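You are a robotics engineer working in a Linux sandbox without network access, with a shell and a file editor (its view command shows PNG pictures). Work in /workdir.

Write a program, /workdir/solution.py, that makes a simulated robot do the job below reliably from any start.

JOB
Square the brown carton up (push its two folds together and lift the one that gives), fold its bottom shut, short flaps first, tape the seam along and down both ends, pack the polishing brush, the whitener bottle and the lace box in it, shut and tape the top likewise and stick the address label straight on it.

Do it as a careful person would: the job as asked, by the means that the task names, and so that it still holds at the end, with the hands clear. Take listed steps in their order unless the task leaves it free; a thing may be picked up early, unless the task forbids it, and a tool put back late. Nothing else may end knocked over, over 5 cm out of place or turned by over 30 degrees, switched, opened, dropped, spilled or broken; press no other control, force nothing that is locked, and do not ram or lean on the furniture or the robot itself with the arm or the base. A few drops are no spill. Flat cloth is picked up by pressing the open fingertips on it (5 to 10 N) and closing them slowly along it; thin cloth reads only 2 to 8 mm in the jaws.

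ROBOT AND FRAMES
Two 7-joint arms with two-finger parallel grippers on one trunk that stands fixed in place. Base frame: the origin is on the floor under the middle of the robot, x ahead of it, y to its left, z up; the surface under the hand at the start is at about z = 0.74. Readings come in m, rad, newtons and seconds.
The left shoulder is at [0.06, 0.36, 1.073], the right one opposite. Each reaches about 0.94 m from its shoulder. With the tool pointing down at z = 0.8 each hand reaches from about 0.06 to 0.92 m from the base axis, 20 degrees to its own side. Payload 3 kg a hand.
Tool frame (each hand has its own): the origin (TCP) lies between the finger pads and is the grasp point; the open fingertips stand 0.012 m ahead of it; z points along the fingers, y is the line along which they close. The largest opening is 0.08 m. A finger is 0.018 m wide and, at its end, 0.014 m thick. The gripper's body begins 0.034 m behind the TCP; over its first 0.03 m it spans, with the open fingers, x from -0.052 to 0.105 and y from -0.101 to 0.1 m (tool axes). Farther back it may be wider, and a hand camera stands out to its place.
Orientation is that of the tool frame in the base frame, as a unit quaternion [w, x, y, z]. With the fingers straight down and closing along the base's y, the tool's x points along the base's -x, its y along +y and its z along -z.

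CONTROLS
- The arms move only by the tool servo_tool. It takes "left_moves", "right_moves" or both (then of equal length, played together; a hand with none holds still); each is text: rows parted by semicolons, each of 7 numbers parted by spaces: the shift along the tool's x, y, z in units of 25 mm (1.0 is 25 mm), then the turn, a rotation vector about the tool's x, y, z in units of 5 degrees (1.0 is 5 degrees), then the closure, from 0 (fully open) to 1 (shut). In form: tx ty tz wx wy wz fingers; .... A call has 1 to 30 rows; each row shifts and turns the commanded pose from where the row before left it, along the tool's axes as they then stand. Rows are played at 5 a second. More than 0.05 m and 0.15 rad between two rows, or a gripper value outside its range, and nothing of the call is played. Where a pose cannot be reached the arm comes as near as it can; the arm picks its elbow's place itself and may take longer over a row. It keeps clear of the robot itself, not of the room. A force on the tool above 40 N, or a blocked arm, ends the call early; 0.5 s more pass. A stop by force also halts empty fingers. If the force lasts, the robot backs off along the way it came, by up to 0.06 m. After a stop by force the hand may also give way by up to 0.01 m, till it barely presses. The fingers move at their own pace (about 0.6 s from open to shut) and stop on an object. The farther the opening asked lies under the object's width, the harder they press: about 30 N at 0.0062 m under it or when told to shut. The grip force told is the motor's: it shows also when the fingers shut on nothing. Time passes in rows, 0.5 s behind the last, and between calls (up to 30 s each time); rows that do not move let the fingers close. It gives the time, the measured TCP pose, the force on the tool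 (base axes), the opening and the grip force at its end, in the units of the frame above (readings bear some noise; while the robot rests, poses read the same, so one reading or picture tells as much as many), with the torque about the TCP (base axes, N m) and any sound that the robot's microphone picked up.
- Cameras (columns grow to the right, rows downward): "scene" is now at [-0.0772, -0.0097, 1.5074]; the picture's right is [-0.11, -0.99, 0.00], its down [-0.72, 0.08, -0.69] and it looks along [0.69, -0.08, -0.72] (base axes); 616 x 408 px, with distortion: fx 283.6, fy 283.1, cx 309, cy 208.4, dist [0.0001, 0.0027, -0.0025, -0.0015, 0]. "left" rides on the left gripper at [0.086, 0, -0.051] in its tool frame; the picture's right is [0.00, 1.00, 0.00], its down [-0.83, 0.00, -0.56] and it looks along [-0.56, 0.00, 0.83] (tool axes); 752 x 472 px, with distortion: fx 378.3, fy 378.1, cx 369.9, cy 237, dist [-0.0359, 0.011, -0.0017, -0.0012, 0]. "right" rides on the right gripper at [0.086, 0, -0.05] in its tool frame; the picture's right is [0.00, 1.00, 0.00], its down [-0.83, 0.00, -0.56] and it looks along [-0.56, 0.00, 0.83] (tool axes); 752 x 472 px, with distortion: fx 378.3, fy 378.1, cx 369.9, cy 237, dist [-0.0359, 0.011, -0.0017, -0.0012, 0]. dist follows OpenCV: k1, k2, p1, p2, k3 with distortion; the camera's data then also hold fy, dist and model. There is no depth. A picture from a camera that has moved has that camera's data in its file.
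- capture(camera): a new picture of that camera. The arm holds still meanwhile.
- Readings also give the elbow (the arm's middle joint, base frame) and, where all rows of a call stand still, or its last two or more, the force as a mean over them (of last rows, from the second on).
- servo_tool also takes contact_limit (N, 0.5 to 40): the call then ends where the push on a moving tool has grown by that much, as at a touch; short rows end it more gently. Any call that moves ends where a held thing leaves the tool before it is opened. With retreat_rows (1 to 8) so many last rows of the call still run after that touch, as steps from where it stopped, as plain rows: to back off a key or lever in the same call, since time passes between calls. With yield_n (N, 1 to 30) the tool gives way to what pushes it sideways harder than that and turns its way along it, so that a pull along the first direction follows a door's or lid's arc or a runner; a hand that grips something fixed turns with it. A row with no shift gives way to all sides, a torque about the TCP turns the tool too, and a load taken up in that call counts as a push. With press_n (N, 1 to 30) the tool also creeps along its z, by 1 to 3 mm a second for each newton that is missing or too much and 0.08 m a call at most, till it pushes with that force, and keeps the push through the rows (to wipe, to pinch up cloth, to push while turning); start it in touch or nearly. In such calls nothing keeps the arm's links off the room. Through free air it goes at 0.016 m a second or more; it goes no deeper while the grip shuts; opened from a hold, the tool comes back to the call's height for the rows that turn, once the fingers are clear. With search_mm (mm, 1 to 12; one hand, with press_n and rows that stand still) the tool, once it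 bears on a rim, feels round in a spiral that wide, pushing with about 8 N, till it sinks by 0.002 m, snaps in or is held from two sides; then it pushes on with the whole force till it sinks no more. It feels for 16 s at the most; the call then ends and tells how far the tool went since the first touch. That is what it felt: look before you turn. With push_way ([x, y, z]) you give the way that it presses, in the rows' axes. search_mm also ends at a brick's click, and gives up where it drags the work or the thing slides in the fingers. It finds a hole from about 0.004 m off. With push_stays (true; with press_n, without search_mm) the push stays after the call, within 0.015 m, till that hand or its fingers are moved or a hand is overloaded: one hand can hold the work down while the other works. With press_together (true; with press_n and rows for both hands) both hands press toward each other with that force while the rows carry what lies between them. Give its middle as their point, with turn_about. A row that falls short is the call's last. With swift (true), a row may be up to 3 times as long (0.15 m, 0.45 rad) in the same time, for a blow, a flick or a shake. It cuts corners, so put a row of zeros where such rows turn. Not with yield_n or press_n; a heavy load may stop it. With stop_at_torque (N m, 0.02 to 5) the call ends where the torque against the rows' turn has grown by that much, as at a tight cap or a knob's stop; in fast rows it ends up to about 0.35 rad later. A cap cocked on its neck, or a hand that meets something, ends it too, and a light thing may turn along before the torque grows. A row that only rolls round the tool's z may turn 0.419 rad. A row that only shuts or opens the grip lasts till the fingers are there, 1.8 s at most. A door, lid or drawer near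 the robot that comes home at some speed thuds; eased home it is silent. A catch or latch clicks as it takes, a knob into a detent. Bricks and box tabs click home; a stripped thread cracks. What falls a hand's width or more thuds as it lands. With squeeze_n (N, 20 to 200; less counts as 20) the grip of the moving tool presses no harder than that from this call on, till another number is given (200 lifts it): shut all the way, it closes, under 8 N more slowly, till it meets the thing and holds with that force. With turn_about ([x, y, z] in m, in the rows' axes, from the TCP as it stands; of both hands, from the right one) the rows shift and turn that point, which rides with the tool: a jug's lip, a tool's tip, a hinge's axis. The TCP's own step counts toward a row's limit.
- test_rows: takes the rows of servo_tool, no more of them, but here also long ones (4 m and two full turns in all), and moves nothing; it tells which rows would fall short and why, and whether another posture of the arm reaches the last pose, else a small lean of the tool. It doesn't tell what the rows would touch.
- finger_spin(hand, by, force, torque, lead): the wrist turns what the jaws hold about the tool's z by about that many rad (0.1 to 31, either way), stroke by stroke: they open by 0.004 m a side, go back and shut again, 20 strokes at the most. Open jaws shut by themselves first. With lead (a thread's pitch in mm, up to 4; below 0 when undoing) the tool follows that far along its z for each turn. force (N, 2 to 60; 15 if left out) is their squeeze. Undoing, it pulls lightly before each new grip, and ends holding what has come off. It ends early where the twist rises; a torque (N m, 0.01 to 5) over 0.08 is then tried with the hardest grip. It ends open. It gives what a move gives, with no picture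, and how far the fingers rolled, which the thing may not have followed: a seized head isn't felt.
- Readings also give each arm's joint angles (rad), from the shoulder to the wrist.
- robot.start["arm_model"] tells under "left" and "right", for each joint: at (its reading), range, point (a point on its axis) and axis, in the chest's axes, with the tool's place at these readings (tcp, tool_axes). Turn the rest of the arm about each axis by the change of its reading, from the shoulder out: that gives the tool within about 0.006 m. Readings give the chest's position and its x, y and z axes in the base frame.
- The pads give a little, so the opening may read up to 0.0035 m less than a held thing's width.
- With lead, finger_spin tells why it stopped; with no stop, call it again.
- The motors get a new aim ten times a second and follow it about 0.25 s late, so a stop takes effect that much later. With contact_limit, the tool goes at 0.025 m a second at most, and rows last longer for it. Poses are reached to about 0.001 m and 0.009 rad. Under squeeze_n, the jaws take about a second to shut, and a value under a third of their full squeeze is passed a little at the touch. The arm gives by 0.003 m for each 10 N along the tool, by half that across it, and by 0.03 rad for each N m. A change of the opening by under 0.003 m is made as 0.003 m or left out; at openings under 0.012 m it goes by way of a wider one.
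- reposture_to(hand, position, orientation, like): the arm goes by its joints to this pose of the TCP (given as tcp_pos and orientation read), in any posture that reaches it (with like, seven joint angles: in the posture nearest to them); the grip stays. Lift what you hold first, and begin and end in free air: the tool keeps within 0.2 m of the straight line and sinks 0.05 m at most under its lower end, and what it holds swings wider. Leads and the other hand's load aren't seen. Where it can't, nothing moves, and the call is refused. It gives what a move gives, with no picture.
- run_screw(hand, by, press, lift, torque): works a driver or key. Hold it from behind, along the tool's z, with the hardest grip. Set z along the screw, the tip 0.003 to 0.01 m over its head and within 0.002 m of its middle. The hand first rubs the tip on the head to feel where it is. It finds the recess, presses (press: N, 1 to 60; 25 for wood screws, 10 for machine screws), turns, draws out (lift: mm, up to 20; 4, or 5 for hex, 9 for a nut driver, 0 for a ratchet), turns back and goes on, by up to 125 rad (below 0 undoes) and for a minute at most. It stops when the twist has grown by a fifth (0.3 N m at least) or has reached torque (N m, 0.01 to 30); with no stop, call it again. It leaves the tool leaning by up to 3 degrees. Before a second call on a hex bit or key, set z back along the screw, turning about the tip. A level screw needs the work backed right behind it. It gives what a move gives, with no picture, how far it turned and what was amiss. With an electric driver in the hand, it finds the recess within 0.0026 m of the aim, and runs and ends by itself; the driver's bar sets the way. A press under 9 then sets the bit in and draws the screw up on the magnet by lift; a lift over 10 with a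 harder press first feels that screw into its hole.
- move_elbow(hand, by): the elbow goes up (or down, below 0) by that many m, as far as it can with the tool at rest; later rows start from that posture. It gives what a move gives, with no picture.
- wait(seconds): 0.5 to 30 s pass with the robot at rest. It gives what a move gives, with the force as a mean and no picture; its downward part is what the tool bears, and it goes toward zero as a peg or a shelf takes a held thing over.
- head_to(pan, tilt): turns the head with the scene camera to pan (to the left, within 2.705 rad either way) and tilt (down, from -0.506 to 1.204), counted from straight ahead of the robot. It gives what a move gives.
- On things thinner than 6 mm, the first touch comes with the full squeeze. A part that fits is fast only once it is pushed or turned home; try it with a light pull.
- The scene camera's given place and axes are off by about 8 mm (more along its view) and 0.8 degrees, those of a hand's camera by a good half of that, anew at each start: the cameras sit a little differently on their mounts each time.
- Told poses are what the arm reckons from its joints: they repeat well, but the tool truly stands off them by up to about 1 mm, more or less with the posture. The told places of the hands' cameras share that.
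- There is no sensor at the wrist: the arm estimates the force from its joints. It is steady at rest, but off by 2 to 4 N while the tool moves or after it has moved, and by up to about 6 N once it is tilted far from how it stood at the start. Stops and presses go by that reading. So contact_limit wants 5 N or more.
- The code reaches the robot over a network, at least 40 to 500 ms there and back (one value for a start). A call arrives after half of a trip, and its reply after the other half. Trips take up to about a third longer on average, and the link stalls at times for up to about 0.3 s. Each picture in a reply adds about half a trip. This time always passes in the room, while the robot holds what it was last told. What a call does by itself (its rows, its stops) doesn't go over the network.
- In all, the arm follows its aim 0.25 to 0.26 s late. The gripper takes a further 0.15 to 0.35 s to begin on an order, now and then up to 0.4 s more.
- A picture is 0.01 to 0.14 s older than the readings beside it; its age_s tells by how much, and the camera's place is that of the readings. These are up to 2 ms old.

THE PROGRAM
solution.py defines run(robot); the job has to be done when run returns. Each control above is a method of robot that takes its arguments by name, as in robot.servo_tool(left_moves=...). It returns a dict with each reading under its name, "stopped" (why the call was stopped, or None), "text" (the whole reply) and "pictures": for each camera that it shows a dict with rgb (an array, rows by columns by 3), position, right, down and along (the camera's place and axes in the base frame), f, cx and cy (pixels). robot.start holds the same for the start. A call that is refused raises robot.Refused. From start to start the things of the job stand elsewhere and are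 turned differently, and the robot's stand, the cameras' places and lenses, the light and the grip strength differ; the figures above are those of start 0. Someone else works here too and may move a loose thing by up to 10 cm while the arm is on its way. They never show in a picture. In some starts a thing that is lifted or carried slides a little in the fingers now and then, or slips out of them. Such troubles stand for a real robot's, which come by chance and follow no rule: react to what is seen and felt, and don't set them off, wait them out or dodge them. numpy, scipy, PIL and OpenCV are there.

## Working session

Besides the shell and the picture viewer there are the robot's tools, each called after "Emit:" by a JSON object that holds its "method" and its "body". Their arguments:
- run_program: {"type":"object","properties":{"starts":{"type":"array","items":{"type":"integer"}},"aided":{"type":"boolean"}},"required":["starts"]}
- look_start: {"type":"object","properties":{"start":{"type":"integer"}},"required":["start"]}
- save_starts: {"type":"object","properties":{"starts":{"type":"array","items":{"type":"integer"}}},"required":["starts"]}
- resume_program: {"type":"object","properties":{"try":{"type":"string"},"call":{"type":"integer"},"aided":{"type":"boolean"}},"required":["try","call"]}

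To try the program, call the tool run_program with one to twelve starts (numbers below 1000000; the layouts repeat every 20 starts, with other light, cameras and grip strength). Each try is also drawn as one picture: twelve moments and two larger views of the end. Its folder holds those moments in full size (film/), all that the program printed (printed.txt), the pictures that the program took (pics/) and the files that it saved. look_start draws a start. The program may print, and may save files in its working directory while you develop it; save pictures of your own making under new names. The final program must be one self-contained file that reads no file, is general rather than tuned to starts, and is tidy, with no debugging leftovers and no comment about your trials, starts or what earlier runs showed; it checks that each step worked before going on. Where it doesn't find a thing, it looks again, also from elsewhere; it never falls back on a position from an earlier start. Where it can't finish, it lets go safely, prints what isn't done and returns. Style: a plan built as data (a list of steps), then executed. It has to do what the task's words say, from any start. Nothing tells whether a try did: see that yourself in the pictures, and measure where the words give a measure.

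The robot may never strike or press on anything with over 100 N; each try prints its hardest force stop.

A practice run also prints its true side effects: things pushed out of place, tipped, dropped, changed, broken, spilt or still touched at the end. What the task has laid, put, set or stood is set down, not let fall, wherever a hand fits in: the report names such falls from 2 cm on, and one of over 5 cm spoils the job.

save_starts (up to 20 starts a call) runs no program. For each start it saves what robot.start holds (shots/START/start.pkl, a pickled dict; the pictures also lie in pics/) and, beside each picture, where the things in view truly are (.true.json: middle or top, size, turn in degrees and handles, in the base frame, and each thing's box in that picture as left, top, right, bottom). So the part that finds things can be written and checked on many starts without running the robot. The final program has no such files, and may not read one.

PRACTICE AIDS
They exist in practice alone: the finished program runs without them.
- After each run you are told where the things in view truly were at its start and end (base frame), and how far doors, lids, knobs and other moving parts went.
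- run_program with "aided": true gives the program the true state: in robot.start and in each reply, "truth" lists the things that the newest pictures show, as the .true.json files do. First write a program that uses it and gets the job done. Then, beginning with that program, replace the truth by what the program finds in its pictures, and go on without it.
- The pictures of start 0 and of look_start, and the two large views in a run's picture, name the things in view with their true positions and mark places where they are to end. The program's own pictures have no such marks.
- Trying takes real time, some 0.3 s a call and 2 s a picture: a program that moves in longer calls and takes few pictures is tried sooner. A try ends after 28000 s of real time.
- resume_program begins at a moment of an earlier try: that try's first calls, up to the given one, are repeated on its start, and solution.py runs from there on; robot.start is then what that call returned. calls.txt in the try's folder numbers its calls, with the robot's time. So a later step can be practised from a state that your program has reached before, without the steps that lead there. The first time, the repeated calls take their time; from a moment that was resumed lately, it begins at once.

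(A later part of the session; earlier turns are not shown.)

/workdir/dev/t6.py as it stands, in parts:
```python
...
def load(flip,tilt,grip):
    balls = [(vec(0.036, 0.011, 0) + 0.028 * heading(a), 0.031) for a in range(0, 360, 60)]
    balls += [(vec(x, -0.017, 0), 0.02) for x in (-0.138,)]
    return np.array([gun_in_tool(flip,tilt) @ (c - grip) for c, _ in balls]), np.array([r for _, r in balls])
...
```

View /workdir/my/m.png

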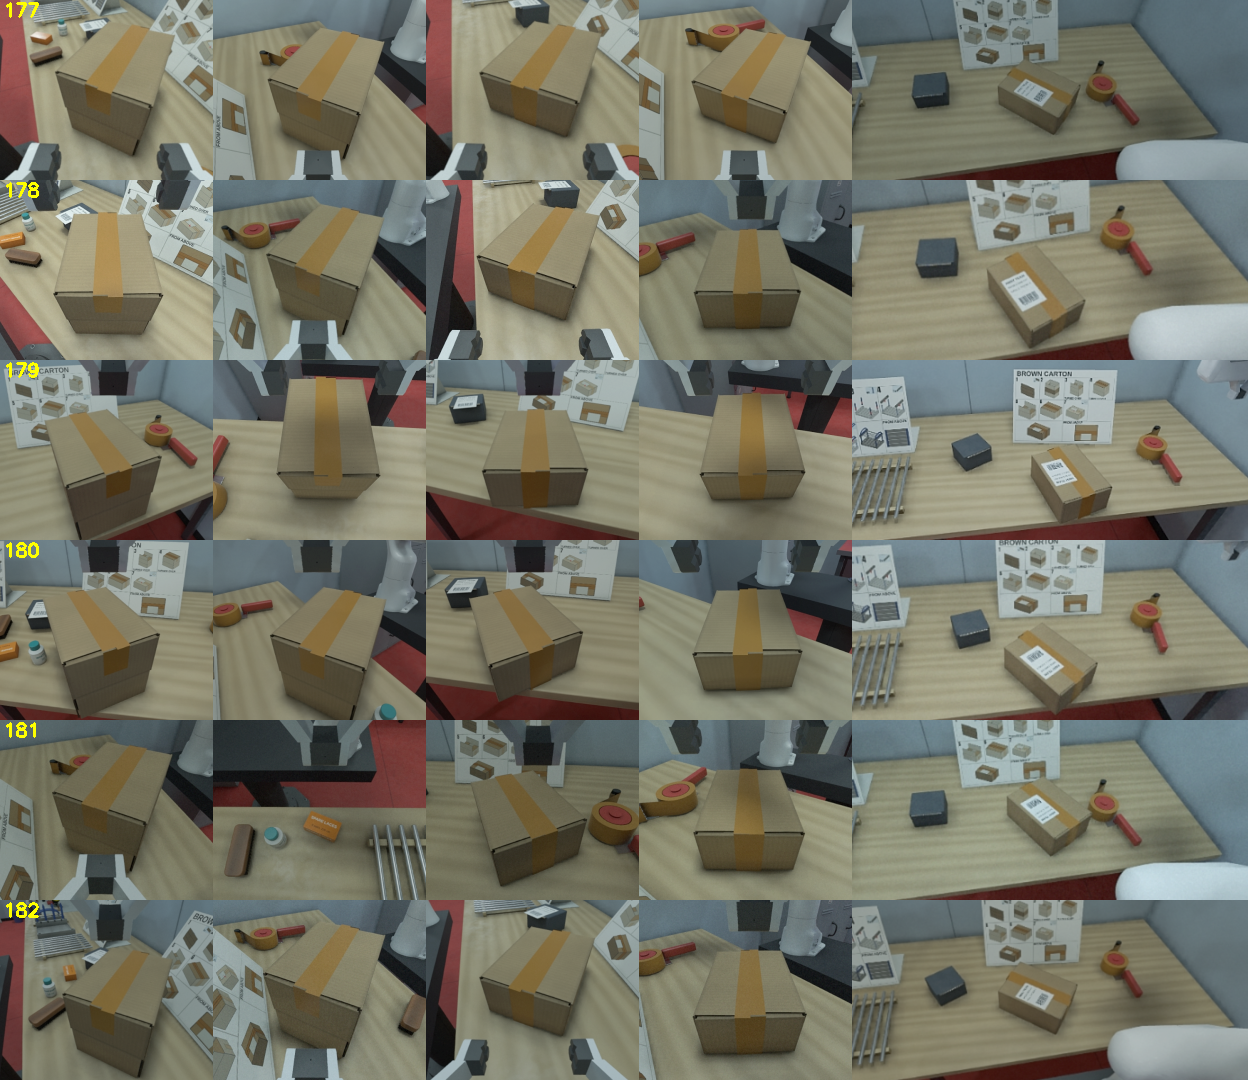

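```bash
cd /workdir && for s in 171 179 182 173 177 181; do echo "== $s"; cat runs/095_start$s/printed.txt | cut -c1-260; done; grep -n -i "stopped\|blocked" runs/095_start182/calls.txt | cut -c1-220 | head -40; head -5 runs/095_start182/calls.txt | cut -c1-250
```

```text
== 171
Trouble while trying to pack the lace box: stopped (left hand): the held thing left the tool; the commanded pose is now the measured one
The lace box has slipped out of the left hand.
Trouble while trying to pack the lace box: the left hand met something above the lace box
Trouble while trying to pack the lace box: stopped (left hand): the held thing left the tool; the commanded pose is now the measured one
The lace box has slipped out of the left hand.
The carton is packed, taped and labelled.
== 179
Trouble while trying to pack the lace box: stopped in row 6 (right hand): the arm was blocked (hand on something outside); the commanded pose is now the measured one
Trouble while trying to pack the lace box: stopped in row 6 (right hand): the arm was blocked (hand on something outside); the commanded pose is now the measured one
Trouble while trying to pack the lace box: stopped in row 7 (right hand): the arm was blocked (hand on something outside); the commanded pose is now the measured one
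The carton is packed, taped and labelled.
== 182
Trouble while trying to tape the bottom: stopped in row 4 (right hand): the force on the tool passed its limit at 40 N (the readings are from after the stop); the commanded pose is now the measured one
Trouble while trying to tape the bottom: stopped in row 4 (right hand): the force on the tool passed its limit at 42 N (the readings are from after the stop); the commanded pose is now the measured one
Trouble while trying to tape the bottom: stopped in row 4 (right hand): the force on the tool passed its limit at 41 N (the readings are from after the stop); the commanded pose is now the measured one
Trouble while trying to tape the bottom: stopped (right hand): the held thing left the tool; the commanded pose is now the measured one
The tape gun has slipped out of the right hand.
The carton is packed, taped and labelled.
== 173
Trouble while trying to tape the bottom: stopped in row 5 (right hand): the held thing left the tool; the commanded pose is now the measured one
The tape gun has slipped out of the right hand.
Trouble while trying to pack the polishing brush: the right hand missed the polishing brush
The carton is packed, taped and labelled.
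== 177
Trouble while trying to tape the bottom: stopped (right hand): the held thing left the tool; the commanded pose is now the measured one
The tape gun has slipped out of the right hand.
The carton is packed, taped and labelled.
== 181
Trouble while trying to pack the lace box: stopped in row 5 (right hand): the held thing left the tool; the commanded pose is now the measured one
The lace box has slipped out of the right hand.
The carton is packed, taped and labelled.
1 2.0 s reposture_to
2 4.0 s reposture_to
3 5.3 s head_to
4 5.4 s capture
5 7.2 s reposture_to
```

View /workdir/runs/095_start171/film.png

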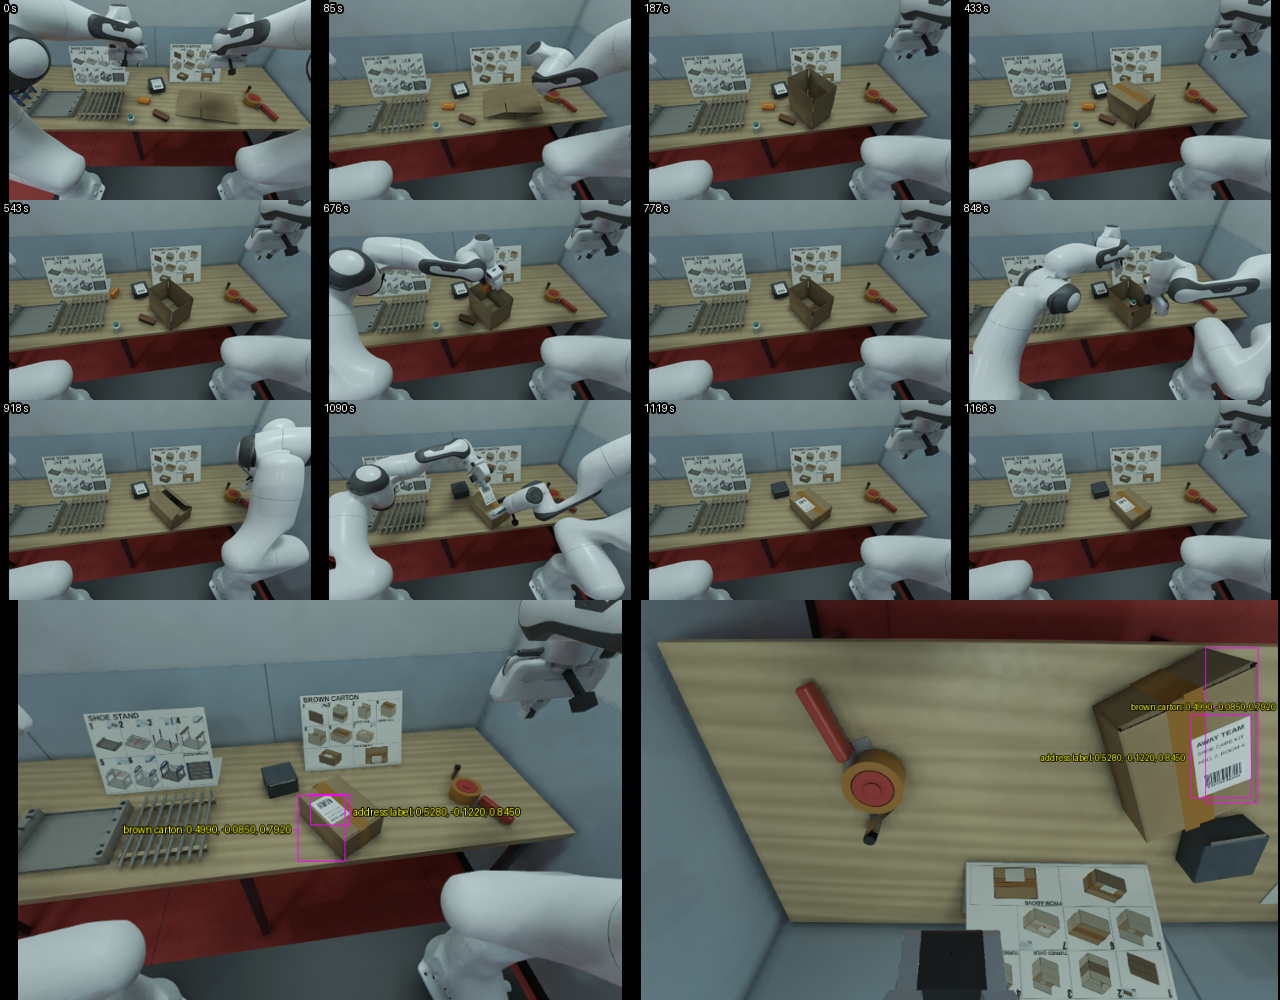

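```bash
cd /workdir && python3 - <<'E'
import glob,json
d='runs/095_start171'
calls=open(d+'/calls.txt').read().splitlines()
for l in calls:
    t=float(l.split()[1])
    if 440<t<700: print(l[:110])
E
ls runs/095_start171/pics | grep png | tr '\n' ' '
```

```text
223 441.1 s reposture_to
224 443.3 s reposture_to
225 443.4 s test_rows
226 445.5 s servo_tool
227 445.6 s capture
228 448.4 s servo_tool
229 450.6 s servo_tool
230 453.4 s servo_tool
231 459.9 s servo_tool
232 460.9 s servo_tool
233 463.1 s servo_tool
234 465.0 s servo_tool
235 466.6 s servo_tool
236 468.3 s servo_tool
237 470.4 s reposture_to
238 472.4 s reposture_to
239 475.4 s reposture_to
240 477.6 s reposture_to
241 477.7 s capture
242 496.0 s reposture_to
243 496.0 s test_rows
244 497.4 s servo_tool
245 497.4 s capture
246 501.5 s servo_tool
247 503.7 s servo_tool
248 505.2 s servo_tool
249 507.1 s servo_tool
250 508.0 s servo_tool
251 511.2 s reposture_to
252 511.2 s capture
253 516.8 s reposture_to
254 518.4 s reposture_to
255 518.4 s test_rows
256 521.1 s servo_tool
257 521.2 s capture
258 522.3 s capture
259 523.9 s servo_tool
260 526.8 s servo_tool
261 530.2 s servo_tool
262 532.3 s servo_tool
263 534.9 s reposture_to
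264 535.7 s servo_tool
265 537.2 s wait
266 539.5 s reposture_to
267 541.7 s reposture_to
268 541.8 s capture
269 543.1 s capture
270 546.0 s reposture_to
271 547.7 s reposture_to
272 547.8 s capture
273 568.7 s reposture_to
274 568.8 s test_rows
275 570.5 s servo_tool
276 570.6 s capture
277 571.8 s capture
278 573.3 s servo_tool
279 575.1 s servo_tool
280 580.8 s servo_tool
281 582.4 s wait
282 584.2 s reposture_to
283 586.9 s reposture_to
284 586.9 s capture
285 587.8 s capture
286 590.4 s reposture_to
287 590.5 s capture
288 606.8 s reposture_to
289 606.8 s test_rows
290 608.8 s servo_tool
291 608.9 s capture
292 610.2 s capture
293 611.8 s servo_tool
294 614.7 s servo_tool
295 618.9 s servo_tool
296 621.0 s servo_tool
297 622.6 s reposture_to
298 624.0 s reposture_to
299 624.8 s servo_tool
300 626.4 s wait
301 628.0 s reposture_to
302 629.7 s reposture_to
303 629.7 s capture
304 630.9 s capture
305 633.8 s reposture_to
306 635.6 s reposture_to
307 635.7 s capture
308 652.7 s reposture_to
309 652.8 s test_rows
310 654.5 s servo_tool
311 654.5 s capture
312 655.7 s capture
313 657.3 s servo_tool
314 660.4 s servo_tool
315 663.8 s servo_tool
316 666.0 s servo_tool
317 667.8 s reposture_to
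318 670.6 s reposture_to
319 673.3 s reposture_to
320 674.9 s reposture_to
321 674.9 s test_rows
322 676.1 s servo_tool
323 676.1 s capture
324 684.0 s servo_tool
325 686.7 s servo_tool
326 688.7 s servo_tool
327 690.4 s servo_tool
328 694.4 s servo_tool
329 695.7 s reposture_to
330 698.9 s reposture_to
000_left.png 000_right.png 000_scene.png 005_scene.png 010_left.png 012_left.png 015_left.png 021_right.png 023_right.png 026_right.png 028_scene.png 036_scene.png 052_scene.png 060_scene.png 072_scene.png 079_scene.png 091_scene.png 100_scene.png 111_scene.png 118_scene.png 128_scene.png 133_scene.png 141_scene.png 146_scene.png 147_right.png 157_scene.png 233_scene.png 236_left.png 239_left.png 245_scene.png 253_scene.png 260_scene.png 275_scene.png 279_scene.png 286_scene.png 291_scene.png 292_left.png 302_scene.png 303_scene.png 306_left.png 310_scene.png 311_left.png 318_scene.png 319_scene.png 321_left.png 325_scene.png 326_left.png 337_scene.png 338_scene.png 341_left.png 345_scene.png 346_left.png 357_scene.png 366_scene.png 371_scene.png 385_scene.png 390_scene.png 391_right.png 400_scene.png 407_scene.png 412_scene.png 413_left.png 423_scene.png 431_scene.png 441_scene.png 453_scene.png 458_scene.png 465_scene.png 471_scene.png 472_right.png 482_scene.png 543_scene.png 546_left.png 549_left.png 554_scene.png 569_scene.png 582_scene.png 583_scene.png 584_scene.png 585_scene.png 589_scene.png 602_scene.png 603_scene.png 
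```

```bash
cd /workdir && cat parts/76_pack.py && cat parts/71_handle.py
```

```text
def way_to_free(bench, name, hand, carton):
    """The move after which a hand can pick up a thing that is hemmed in, or None."""
    return way_aside(bench, name, carton, lambda by: all(bench.pickings(name, hand, carton, by - short * unit(by))
                                                         for short in (0, 0.014)))


def stowing_plan(bench, carton, name, each):
    """The merit and the choice of the hand that is best placed to put a thing in. Later things are likely to come free."""
    plans, pose, block = [(0, None)], bench.things[name], carton.block()
    later = any(other in bench.things for other in GOODS[:GOODS.index(name)])
    for hand in HANDS:
        merit, choices = bench.choose({hand: stowing_ways(carton, name)}, each=each, close=[lowered(block, 0.008)])
        if merit and not bench.pickings(name, hand, carton):
            slid = pose + 0.06 * heading(bearing(carton.middle - pose))
            merit = min(merit, 0.91, bench.choose({hand: fetching_ways(slid, GRIPS[name])}, without=bench.things, each=6)[0])
            merit = merit if merit and (later or way_to_free(bench, name, hand, carton)) else 0
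        plans.append((merit, choices))
    return max(plans, key=lambda plan: plan[0])


def packing_merit(bench, carton, to_beat, each):
    merit = max(shutting_merit(bench, carton, to_beat, each), 0.9 * MAKESHIFT)
    for name in GOODS:
        if merit > to_beat and name in bench.things:
            merit = min(merit, stowing_plan(bench, carton, name, each // 2)[0])
    return merit


def pack(name, bench):
    hands = bench.hands
    if name not in bench.things:
        return
    choices = stowing_plan(bench, bench.carton, name, THOROUGH)[1]
    if not choices:
        raise Trouble(f"no hand can bring the {name} into the carton")
    hand, = choices
    for _ in range(3):
        move = not bench.pickings(name, hand, bench.carton) and way_to_free(bench, name, hand, bench.carton)
        if move:
            move()
    take(bench, hand, name, bench.pickings(name, hand, bench.carton), GENTLE)
    tracks = bench.begin((1, choices))
    hands.play(tracks, 1, 5, step=0.008, swing=0.05)
    hands.play(tracks, 5, -3, step=0.003, swing=0.03, contact_limit=12)
    hands.play(tracks, -3, -2, step=0.0015, hold=1, contact_limit=8)
    if hands.gap(hand) < 0.02 or hands.pose(hand).p[2] > tracks[hand][-3].p[2] + 0.012:
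        raise Trouble(f"the {name} did not reach the carton's floor")
    hands.grip({hand: tracks[hand][-1].gap}, squeeze_n=FIRM)
    del bench.held[hand]
    hands.load[hand] = NO_LOAD
    hands.play(tracks, -2, step=0.012)
    bench.locate()


def take(bench, hand, name, pickings, squeeze):
    """Picks a thing up from the table, after a last look at it from above. A look at only a part of it is a rough one."""
    def in_doubt(why):
        bench.lost[name] = bench.things.pop(name)
        return Trouble(why)

    hands, pose = bench.hands, bench.things[name]
    merit, choice = beside(pickings, *hands.parked_balls(OTHER[hand]))
    bench.begin((merit, choice and {hand: choice}))
    seen = bench.sight(bench.view(hand), name, pose, seen=0.15)
    if seen:
        change, whole = vec(*(seen.pose - pose)[:2], wrap(seen.pose[2] - pose[2], SYMMETRY[name])), seen.seen > 0.85
        if np.linalg.norm(change[:2]) > (0.008 if whole else 0.015) or abs(change[2]) > 8:
            bench.things[name] = seen.pose
            raise (Trouble if whole else in_doubt)(f"the {name} has been moved")
        pose = pose + change * whole
    elif name not in bench.found_again:
        raise in_doubt(f"the {name} is not under the hand")
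    grip = choice.way.note
    hold = fetching_ways(pose, [grip])[0].poses[1]
    hands.move(hand, shifted(hold, 0.055 * Z), step=0.015)
    if hands.move(hand, hold, step=0.005, hold=1, contact_limit=10):
        raise in_doubt(f"the {hand} hand met something above the {name}")
    hands.grip({hand: 0}, hold=6, squeeze_n=squeeze)
    if not (grip.width - 0.005 if bench.kind(name) is KINDS[name] else 0.025) < hands.gap(hand) < grip.width + 0.005:
        raise Trouble(f"the {hand} hand missed the {name}")
    del bench.things[name]
    bench.held[hand], hands.load[hand] = (name, grip, pose), load_of(name, grip)
    hands.shift(hand, 0.11 * Z, step=0.015)


def is_free(bench, name, spot, margin=0.0):
    covered = np.concatenate([points_of(block) for block in blocks_of(name, spot)])
    return spot[0] > bench.edge + 0.04 and clearance(covered, margin, [bench.carton.block(), *bench.blocks(name)]) > 0


def setting_plan(bench, hand, name, grip, pose, wanted):
    """The choice and the spot for setting a thing down: the wanted one, where it was taken from, or near there."""
    for spot in (wanted, pose, *(pose + far * heading(way) for far in (0.03, 0.06) for way in range(0, 360, 60))):
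        if spot is pose or is_free(bench, name, spot):
            ways = [way for yaw in (FULL_TURN if name == BOTTLE else (0,)) for way in fetching_ways(spot + yaw * Z, [grip])]
            rated = bench.choose({hand: ways}, [bench.carton.block()], each=THOROUGH, load=NO_LOAD)
            if rated[1]:
                return rated, spot
    return (0, None), None


def put_back(bench, hand, aside=None):
    """Sets what a hand holds down where it belongs, or aside from where it was taken."""
    hands = bench.hands
    name, grip, pose = bench.held[hand]
    rated, spot = setting_plan(bench, hand, name, grip, pose, bench.homes.get(name, pose) if aside is None else pose + aside)
    hover, hold = bench.take_up(rated)[hand]
    hands.alight({hand: hold._replace(gap=0)})
    hands.grip({hand: hold.gap})
    del bench.held[hand]
    bench.things[name], hands.load[hand] = spot, NO_LOAD
    hands.move(hand, hover, step=0.025)


def lift_aside(bench, hand, name, pickings, by):
    take(bench, hand, name, pickings, GENTLE)
    put_back(bench, hand, by)


def slide_aside(bench, rated):
    hands = bench.hands
    (hand, poses), = bench.begin(rated).items()
    height = hands.feel_down(hand, poses[1], 0.022, 0.01) - 0.003
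    hands.move(hand, *(shifted(pose, height * Z) for pose in poses[1:3]), step=0.003, hold=1)
    hands.move(hand, poses[3])
    bench.locate()


def way_aside(bench, name, carton, suits):
    """The move that shifts one of the goods by the shortest way that suits, or None. What no hand can lift is slid."""
    pose, bulk = bench.things[name], [carton.block()]
    block, = blocks_of(name, pose)
    others = bench.blocks(name) + bulk
    needed = min(0.008, clearance(points_of(block), 0.0, others) - 0.001)

    def shifts(ways, stations):
        for far, way in itertools.product((0.03, 0.045, 0.06, 0.08, 0.11), ways):
            by = far * heading(pose[2] + way)
            swept = np.concatenate([points_of(block) + k * by for k in stations])
            if clearance(swept, 0.0, others) > needed and pose[0] + by[0] > bench.edge + 0.045 and suits(by):
                yield by

    for hand in HANDS:
        for by in shifts(FULL_TURN, (1,)) if bench.pickings(name, hand, carton) else ():
            grips = [choice.way.note for choice in bench.pickings(name, hand, carton, by)]
            pickings = [c for c in bench.pickings(name, hand, carton) if any(c.way.note is grip for grip in grips)]
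            if pickings:
                return partial(lift_aside, bench, hand, name, pickings, by)
    for by in shifts(SLIDES[name], (0.3, 0.6, 1)):
        rated = bench.choose_either(sliding_ways(block.centre + block.half * Z, by), bulk=bulk, without=[name])
        if rated[0] > 0.3:
            return partial(slide_aside, bench, rated)
    return None


def give_way(bench):
    """Moves the nearest of the goods that can be moved away from the carton. Tells whether there was one."""
    def room(name, by=0 * X):
        return bench.carton.room(blocks_of(name, bench.things[name] + by))

    for name in sorted(set(GOODS) & set(bench.things), key=room):
        move = room(name) < 0.12 and way_aside(bench, name, bench.carton, lambda by: room(name, by) > room(name) + 0.05)
        if move:
            move()
            return True
    return False


def lies_inside(bench, name):
    """Whether the carton's floor, seen from above, shows the bottle's cap or is covered enough for a thing to be in."""
    view = name in GOODS and bench.carton.stance == UPRIGHT and bench.look_down(bench.carton.middle, 0)
    if not view:
        return False
    floor = view.colour[shape_of(view, [view.project(bench.carton.ring(0, 0.015 - HEIGHT))])]
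    light, red, blue = (floor - np.median(floor, 0)).T
    covered = np.mean((light < -0.85) | (np.abs(red) > 0.1) | (blue > 0.15))
    return {BOX: covered > 0.05, BRUSH: covered > 0.185, BOTTLE: teal(light, red, blue).mean() > 0.002}[name]


def find_again(bench, name):
    """A hand looks where the head sees something like a lost thing, in the carton, where it was lost, and all round."""
    stances = next((pair for pair in UPSET.items() if name in pair), [name])
    looks = [(own, kinds[own]) for own in stances for kinds in (KINDS, ON_ITS_SIDE) if own in kinds]

    def best_in(view, seen):
        found = [(s.match + 0.12 * (own == FALLEN), own, kind, s.pose) for own, kind in looks
                 for s in [view and bench.sight(view, own, seen=seen, kind=kind)] if s and s.match > 0.82]
        return max(found, key=lambda one: one[0])[1:] if found else None

    hint = best_in(bench.view(), 0.3)
    if not hint and lies_inside(bench, name):
        print(f"The {name} has fallen into the carton.")
        del bench.lost[name]
        return
    targets = [bench.lost[name], *(bench.carton.middle + 0.2 * heading(way) for way in range(0, 360, 60))]
    for _ in range(12):
        if not hint and not targets:
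            return
        target = hint[2] if hint else targets.pop(0)
        hint = best_in(bench.look_down(target, 18 * (name in ON_ITS_SIDE)), 0.7)
        if hint and math.dist(hint[2][:2], target[:2]) < 0.06:
            own, kind, pose = hint
            bench.found_again[own], bench.things[own] = kind, pose
            del bench.lost[name]
            return


def need(name, bench):
    if name in bench.lost or UPSET.get(name) in {**bench.lost, **bench.things}:
        raise Trouble(f"the {name} is not to be found")


def shift_gun(bench, name, rated, by=0 * X):
    """Grips the fallen tape gun, moves it without lifting it, lets go and looks where it has come to lie."""
    hands, tracks = bench.hands, bench.begin(rated)
    bench.lost[GUN] = bench.things.pop(name) + by
    if hands.play(tracks, 1, 2, step=0.005, contact_limit=10):
        raise Trouble("a hand came down on the tape gun")
    hands.play(tracks, 2, 3, hold=5, squeeze_n=FIRM)
    hands.play(tracks, 3, 5, step=0.01, swing=0.08)
    hands.play(tracks, 5, 6, hold=4)
    hands.play(tracks, 6, step=0.008)
    find_again(bench, GUN)


def lay_gun_flat(bench):
    shift_gun(bench, ON_EDGE, bench.choose_either(tipping_ways(bench.things[ON_EDGE]), bulk=[bench.carton.block()],
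                                                  without=[ON_EDGE], each=THOROUGH))


def tow_gun(bench):
    """Draws a fallen tape gun towards where it belongs if more grips will reach it there."""
    def handy(by):
        return len({id(choice.way.note) for choice in bench.pickings(GUN, "right", bench.carton, by)})

    pose = bench.things[GUN]
    for share, spin in itertools.product((1, 0.6, 0.3), (1, 0.4)) if GUN in bench.homes else ():
        by = share * vec(*(bench.homes[GUN] - pose)[:2], spin * wrap(bench.homes[GUN][2] - pose[2]))
        if handy(by) > handy(0 * X) and all(is_free(bench, GUN, pose + k * by) for k in (0.25, 0.5, 0.75, 1)):
            rated = bench.choose_either(towing_ways(pose, by), bulk=[bench.carton.block()], without=[GUN], each=THOROUGH)
            if rated[1]:
                return shift_gun(bench, GUN, rated, by)


def stand_bottle_up(bench):
    """Takes the fallen bottle by its cap and sets it down with the hand tipped. Where need be, first lays it handier."""
    def pickings(hand, grip, by=0 * X):
        return [choice for choice in bench.pickings(FALLEN, hand, bench.carton, by) if choice.way.note is grip]

    pose = bench.things[FALLEN]
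    by_cap, by_body = (list(itertools.product(HANDS, grips)) for grips in (GRIPS[FALLEN][:2], GRIPS[FALLEN][2:]))
    for hand, grip in by_cap:
        if pickings(hand, grip):
            take(bench, hand, FALLEN, pickings(hand, grip), GENTLE)
            bench.held[hand] = BOTTLE, stood_up(grip), pose
            return put_back(bench, hand)
    for far, way, yaw in itertools.product((0.02, 0.07, 0.13), range(0, 360, 60), range(0, 360, 45)):
        by = far * heading(way) + yaw * Z
        if is_free(bench, FALLEN, pose + by, 0.01) and any(pickings(hand, grip, by) for hand, grip in by_cap):
            for hand, grip in by_body:
                if pickings(hand, grip) and pickings(hand, grip, by):
                    return lift_aside(bench, hand, FALLEN, pickings(hand, grip), by)
    raise Trouble("the fallen bottle is out of reach")
```

```bash
cd /workdir && python3 - <<'E'
import cv2,numpy as np,json
d='runs/095_start171/pics/'
names=['286_scene','292_left','302_scene','306_left','310_scene','311_left','318_scene','321_left','325_scene','326_left','337_scene','341_left']
T=[]
for n in names:
    im=cv2.imread(d+n+'.png'); p=json.load(open(d+n+'.json'))
    im=cv2.resize(im,(470,300),interpolation=cv2.INTER_AREA)
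    im=(255*(im/255.)**0.8).astype(np.uint8)
    cv2.putText(im,n,(3,16),0,0.6,(0,255,255),2); T.append(im)
cv2.imwrite('my/m.png',np.vstack([np.hstack(T[i:i+3]) for i in range(0,12,3)]))
E
```

```text
(no output)
```

View /workdir/my/m.png

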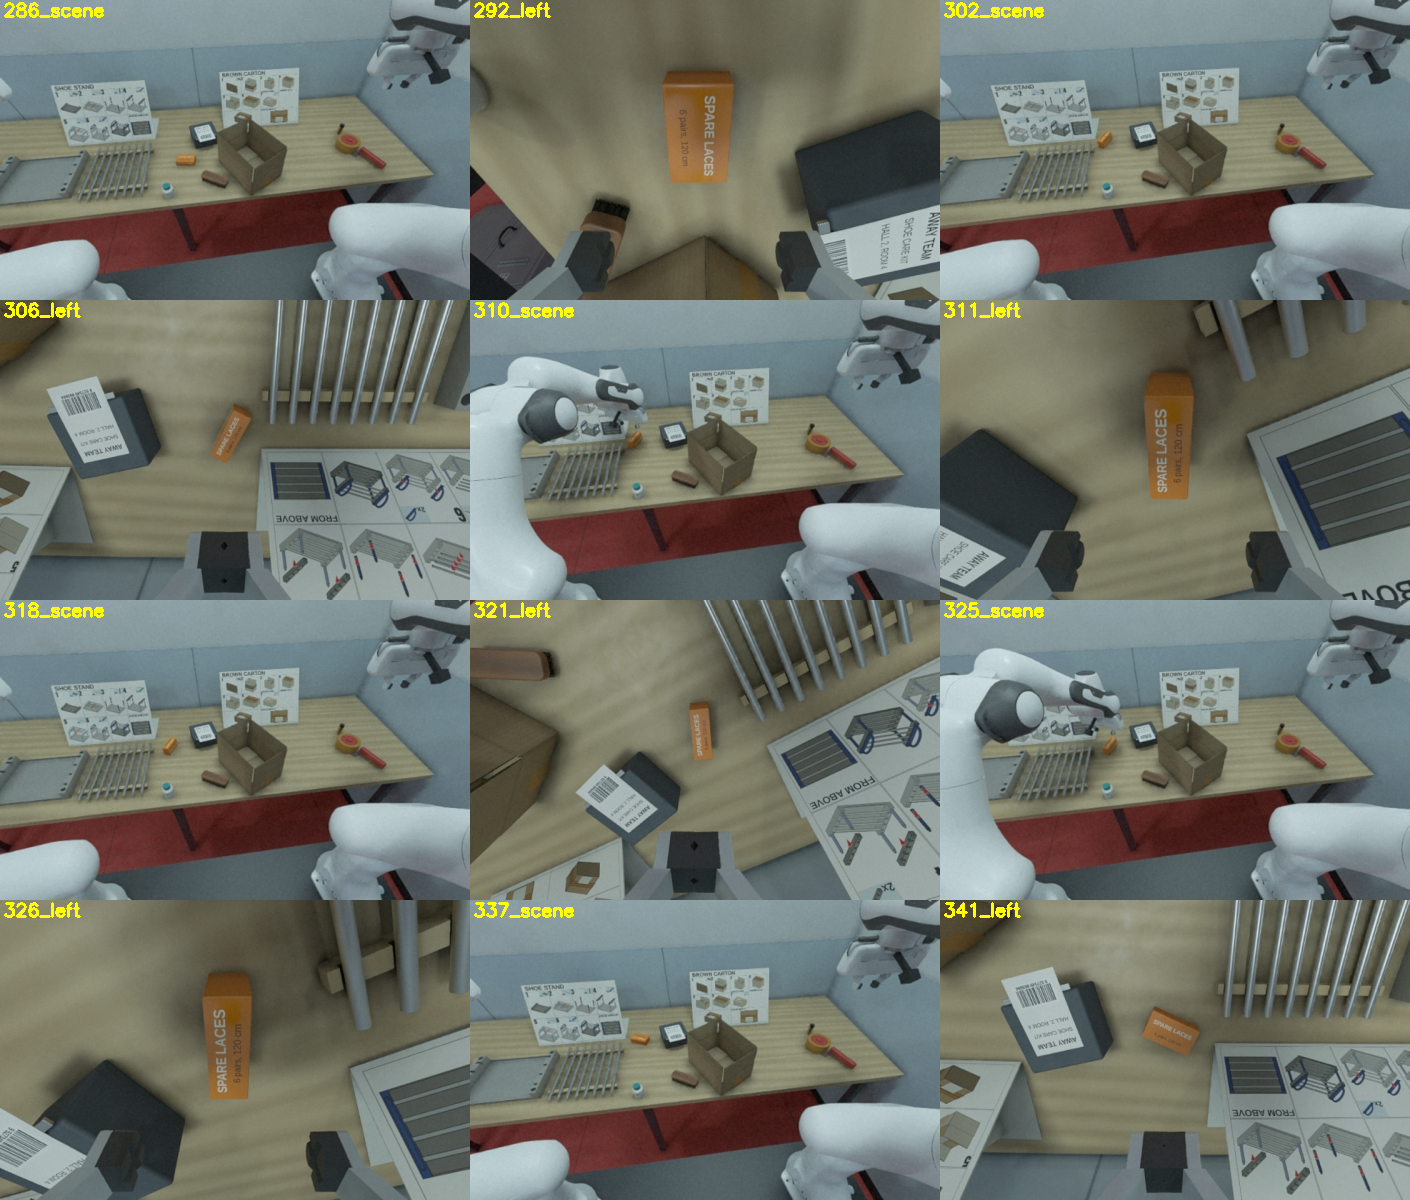

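```bash
cd /workdir && python3 - <<'E'
import cv2,numpy as np,json
d='runs/095_start171/pics/'
names=['052_scene','157_scene','286_scene','302_scene','318_scene','337_scene','357_scene','385_scene','603_scene']
T=[]
for n in names:
    im=cv2.imread(d+n+'.png'); p=json.load(open(d+n+'.json'))
    im=cv2.resize(im[100:290,50:300],(470,357),interpolation=cv2.INTER_CUBIC)
    im=(255*(im/255.)**0.8).astype(np.uint8)
    cv2.putText(im,n,(3,16),0,0.6,(0,255,255),2); T.append(im)
cv2.imwrite('my/m.png',np.vstack([np.hstack(T[i:i+3]) for i in range(0,9,3)]))
E
```

```text
(no output)
```

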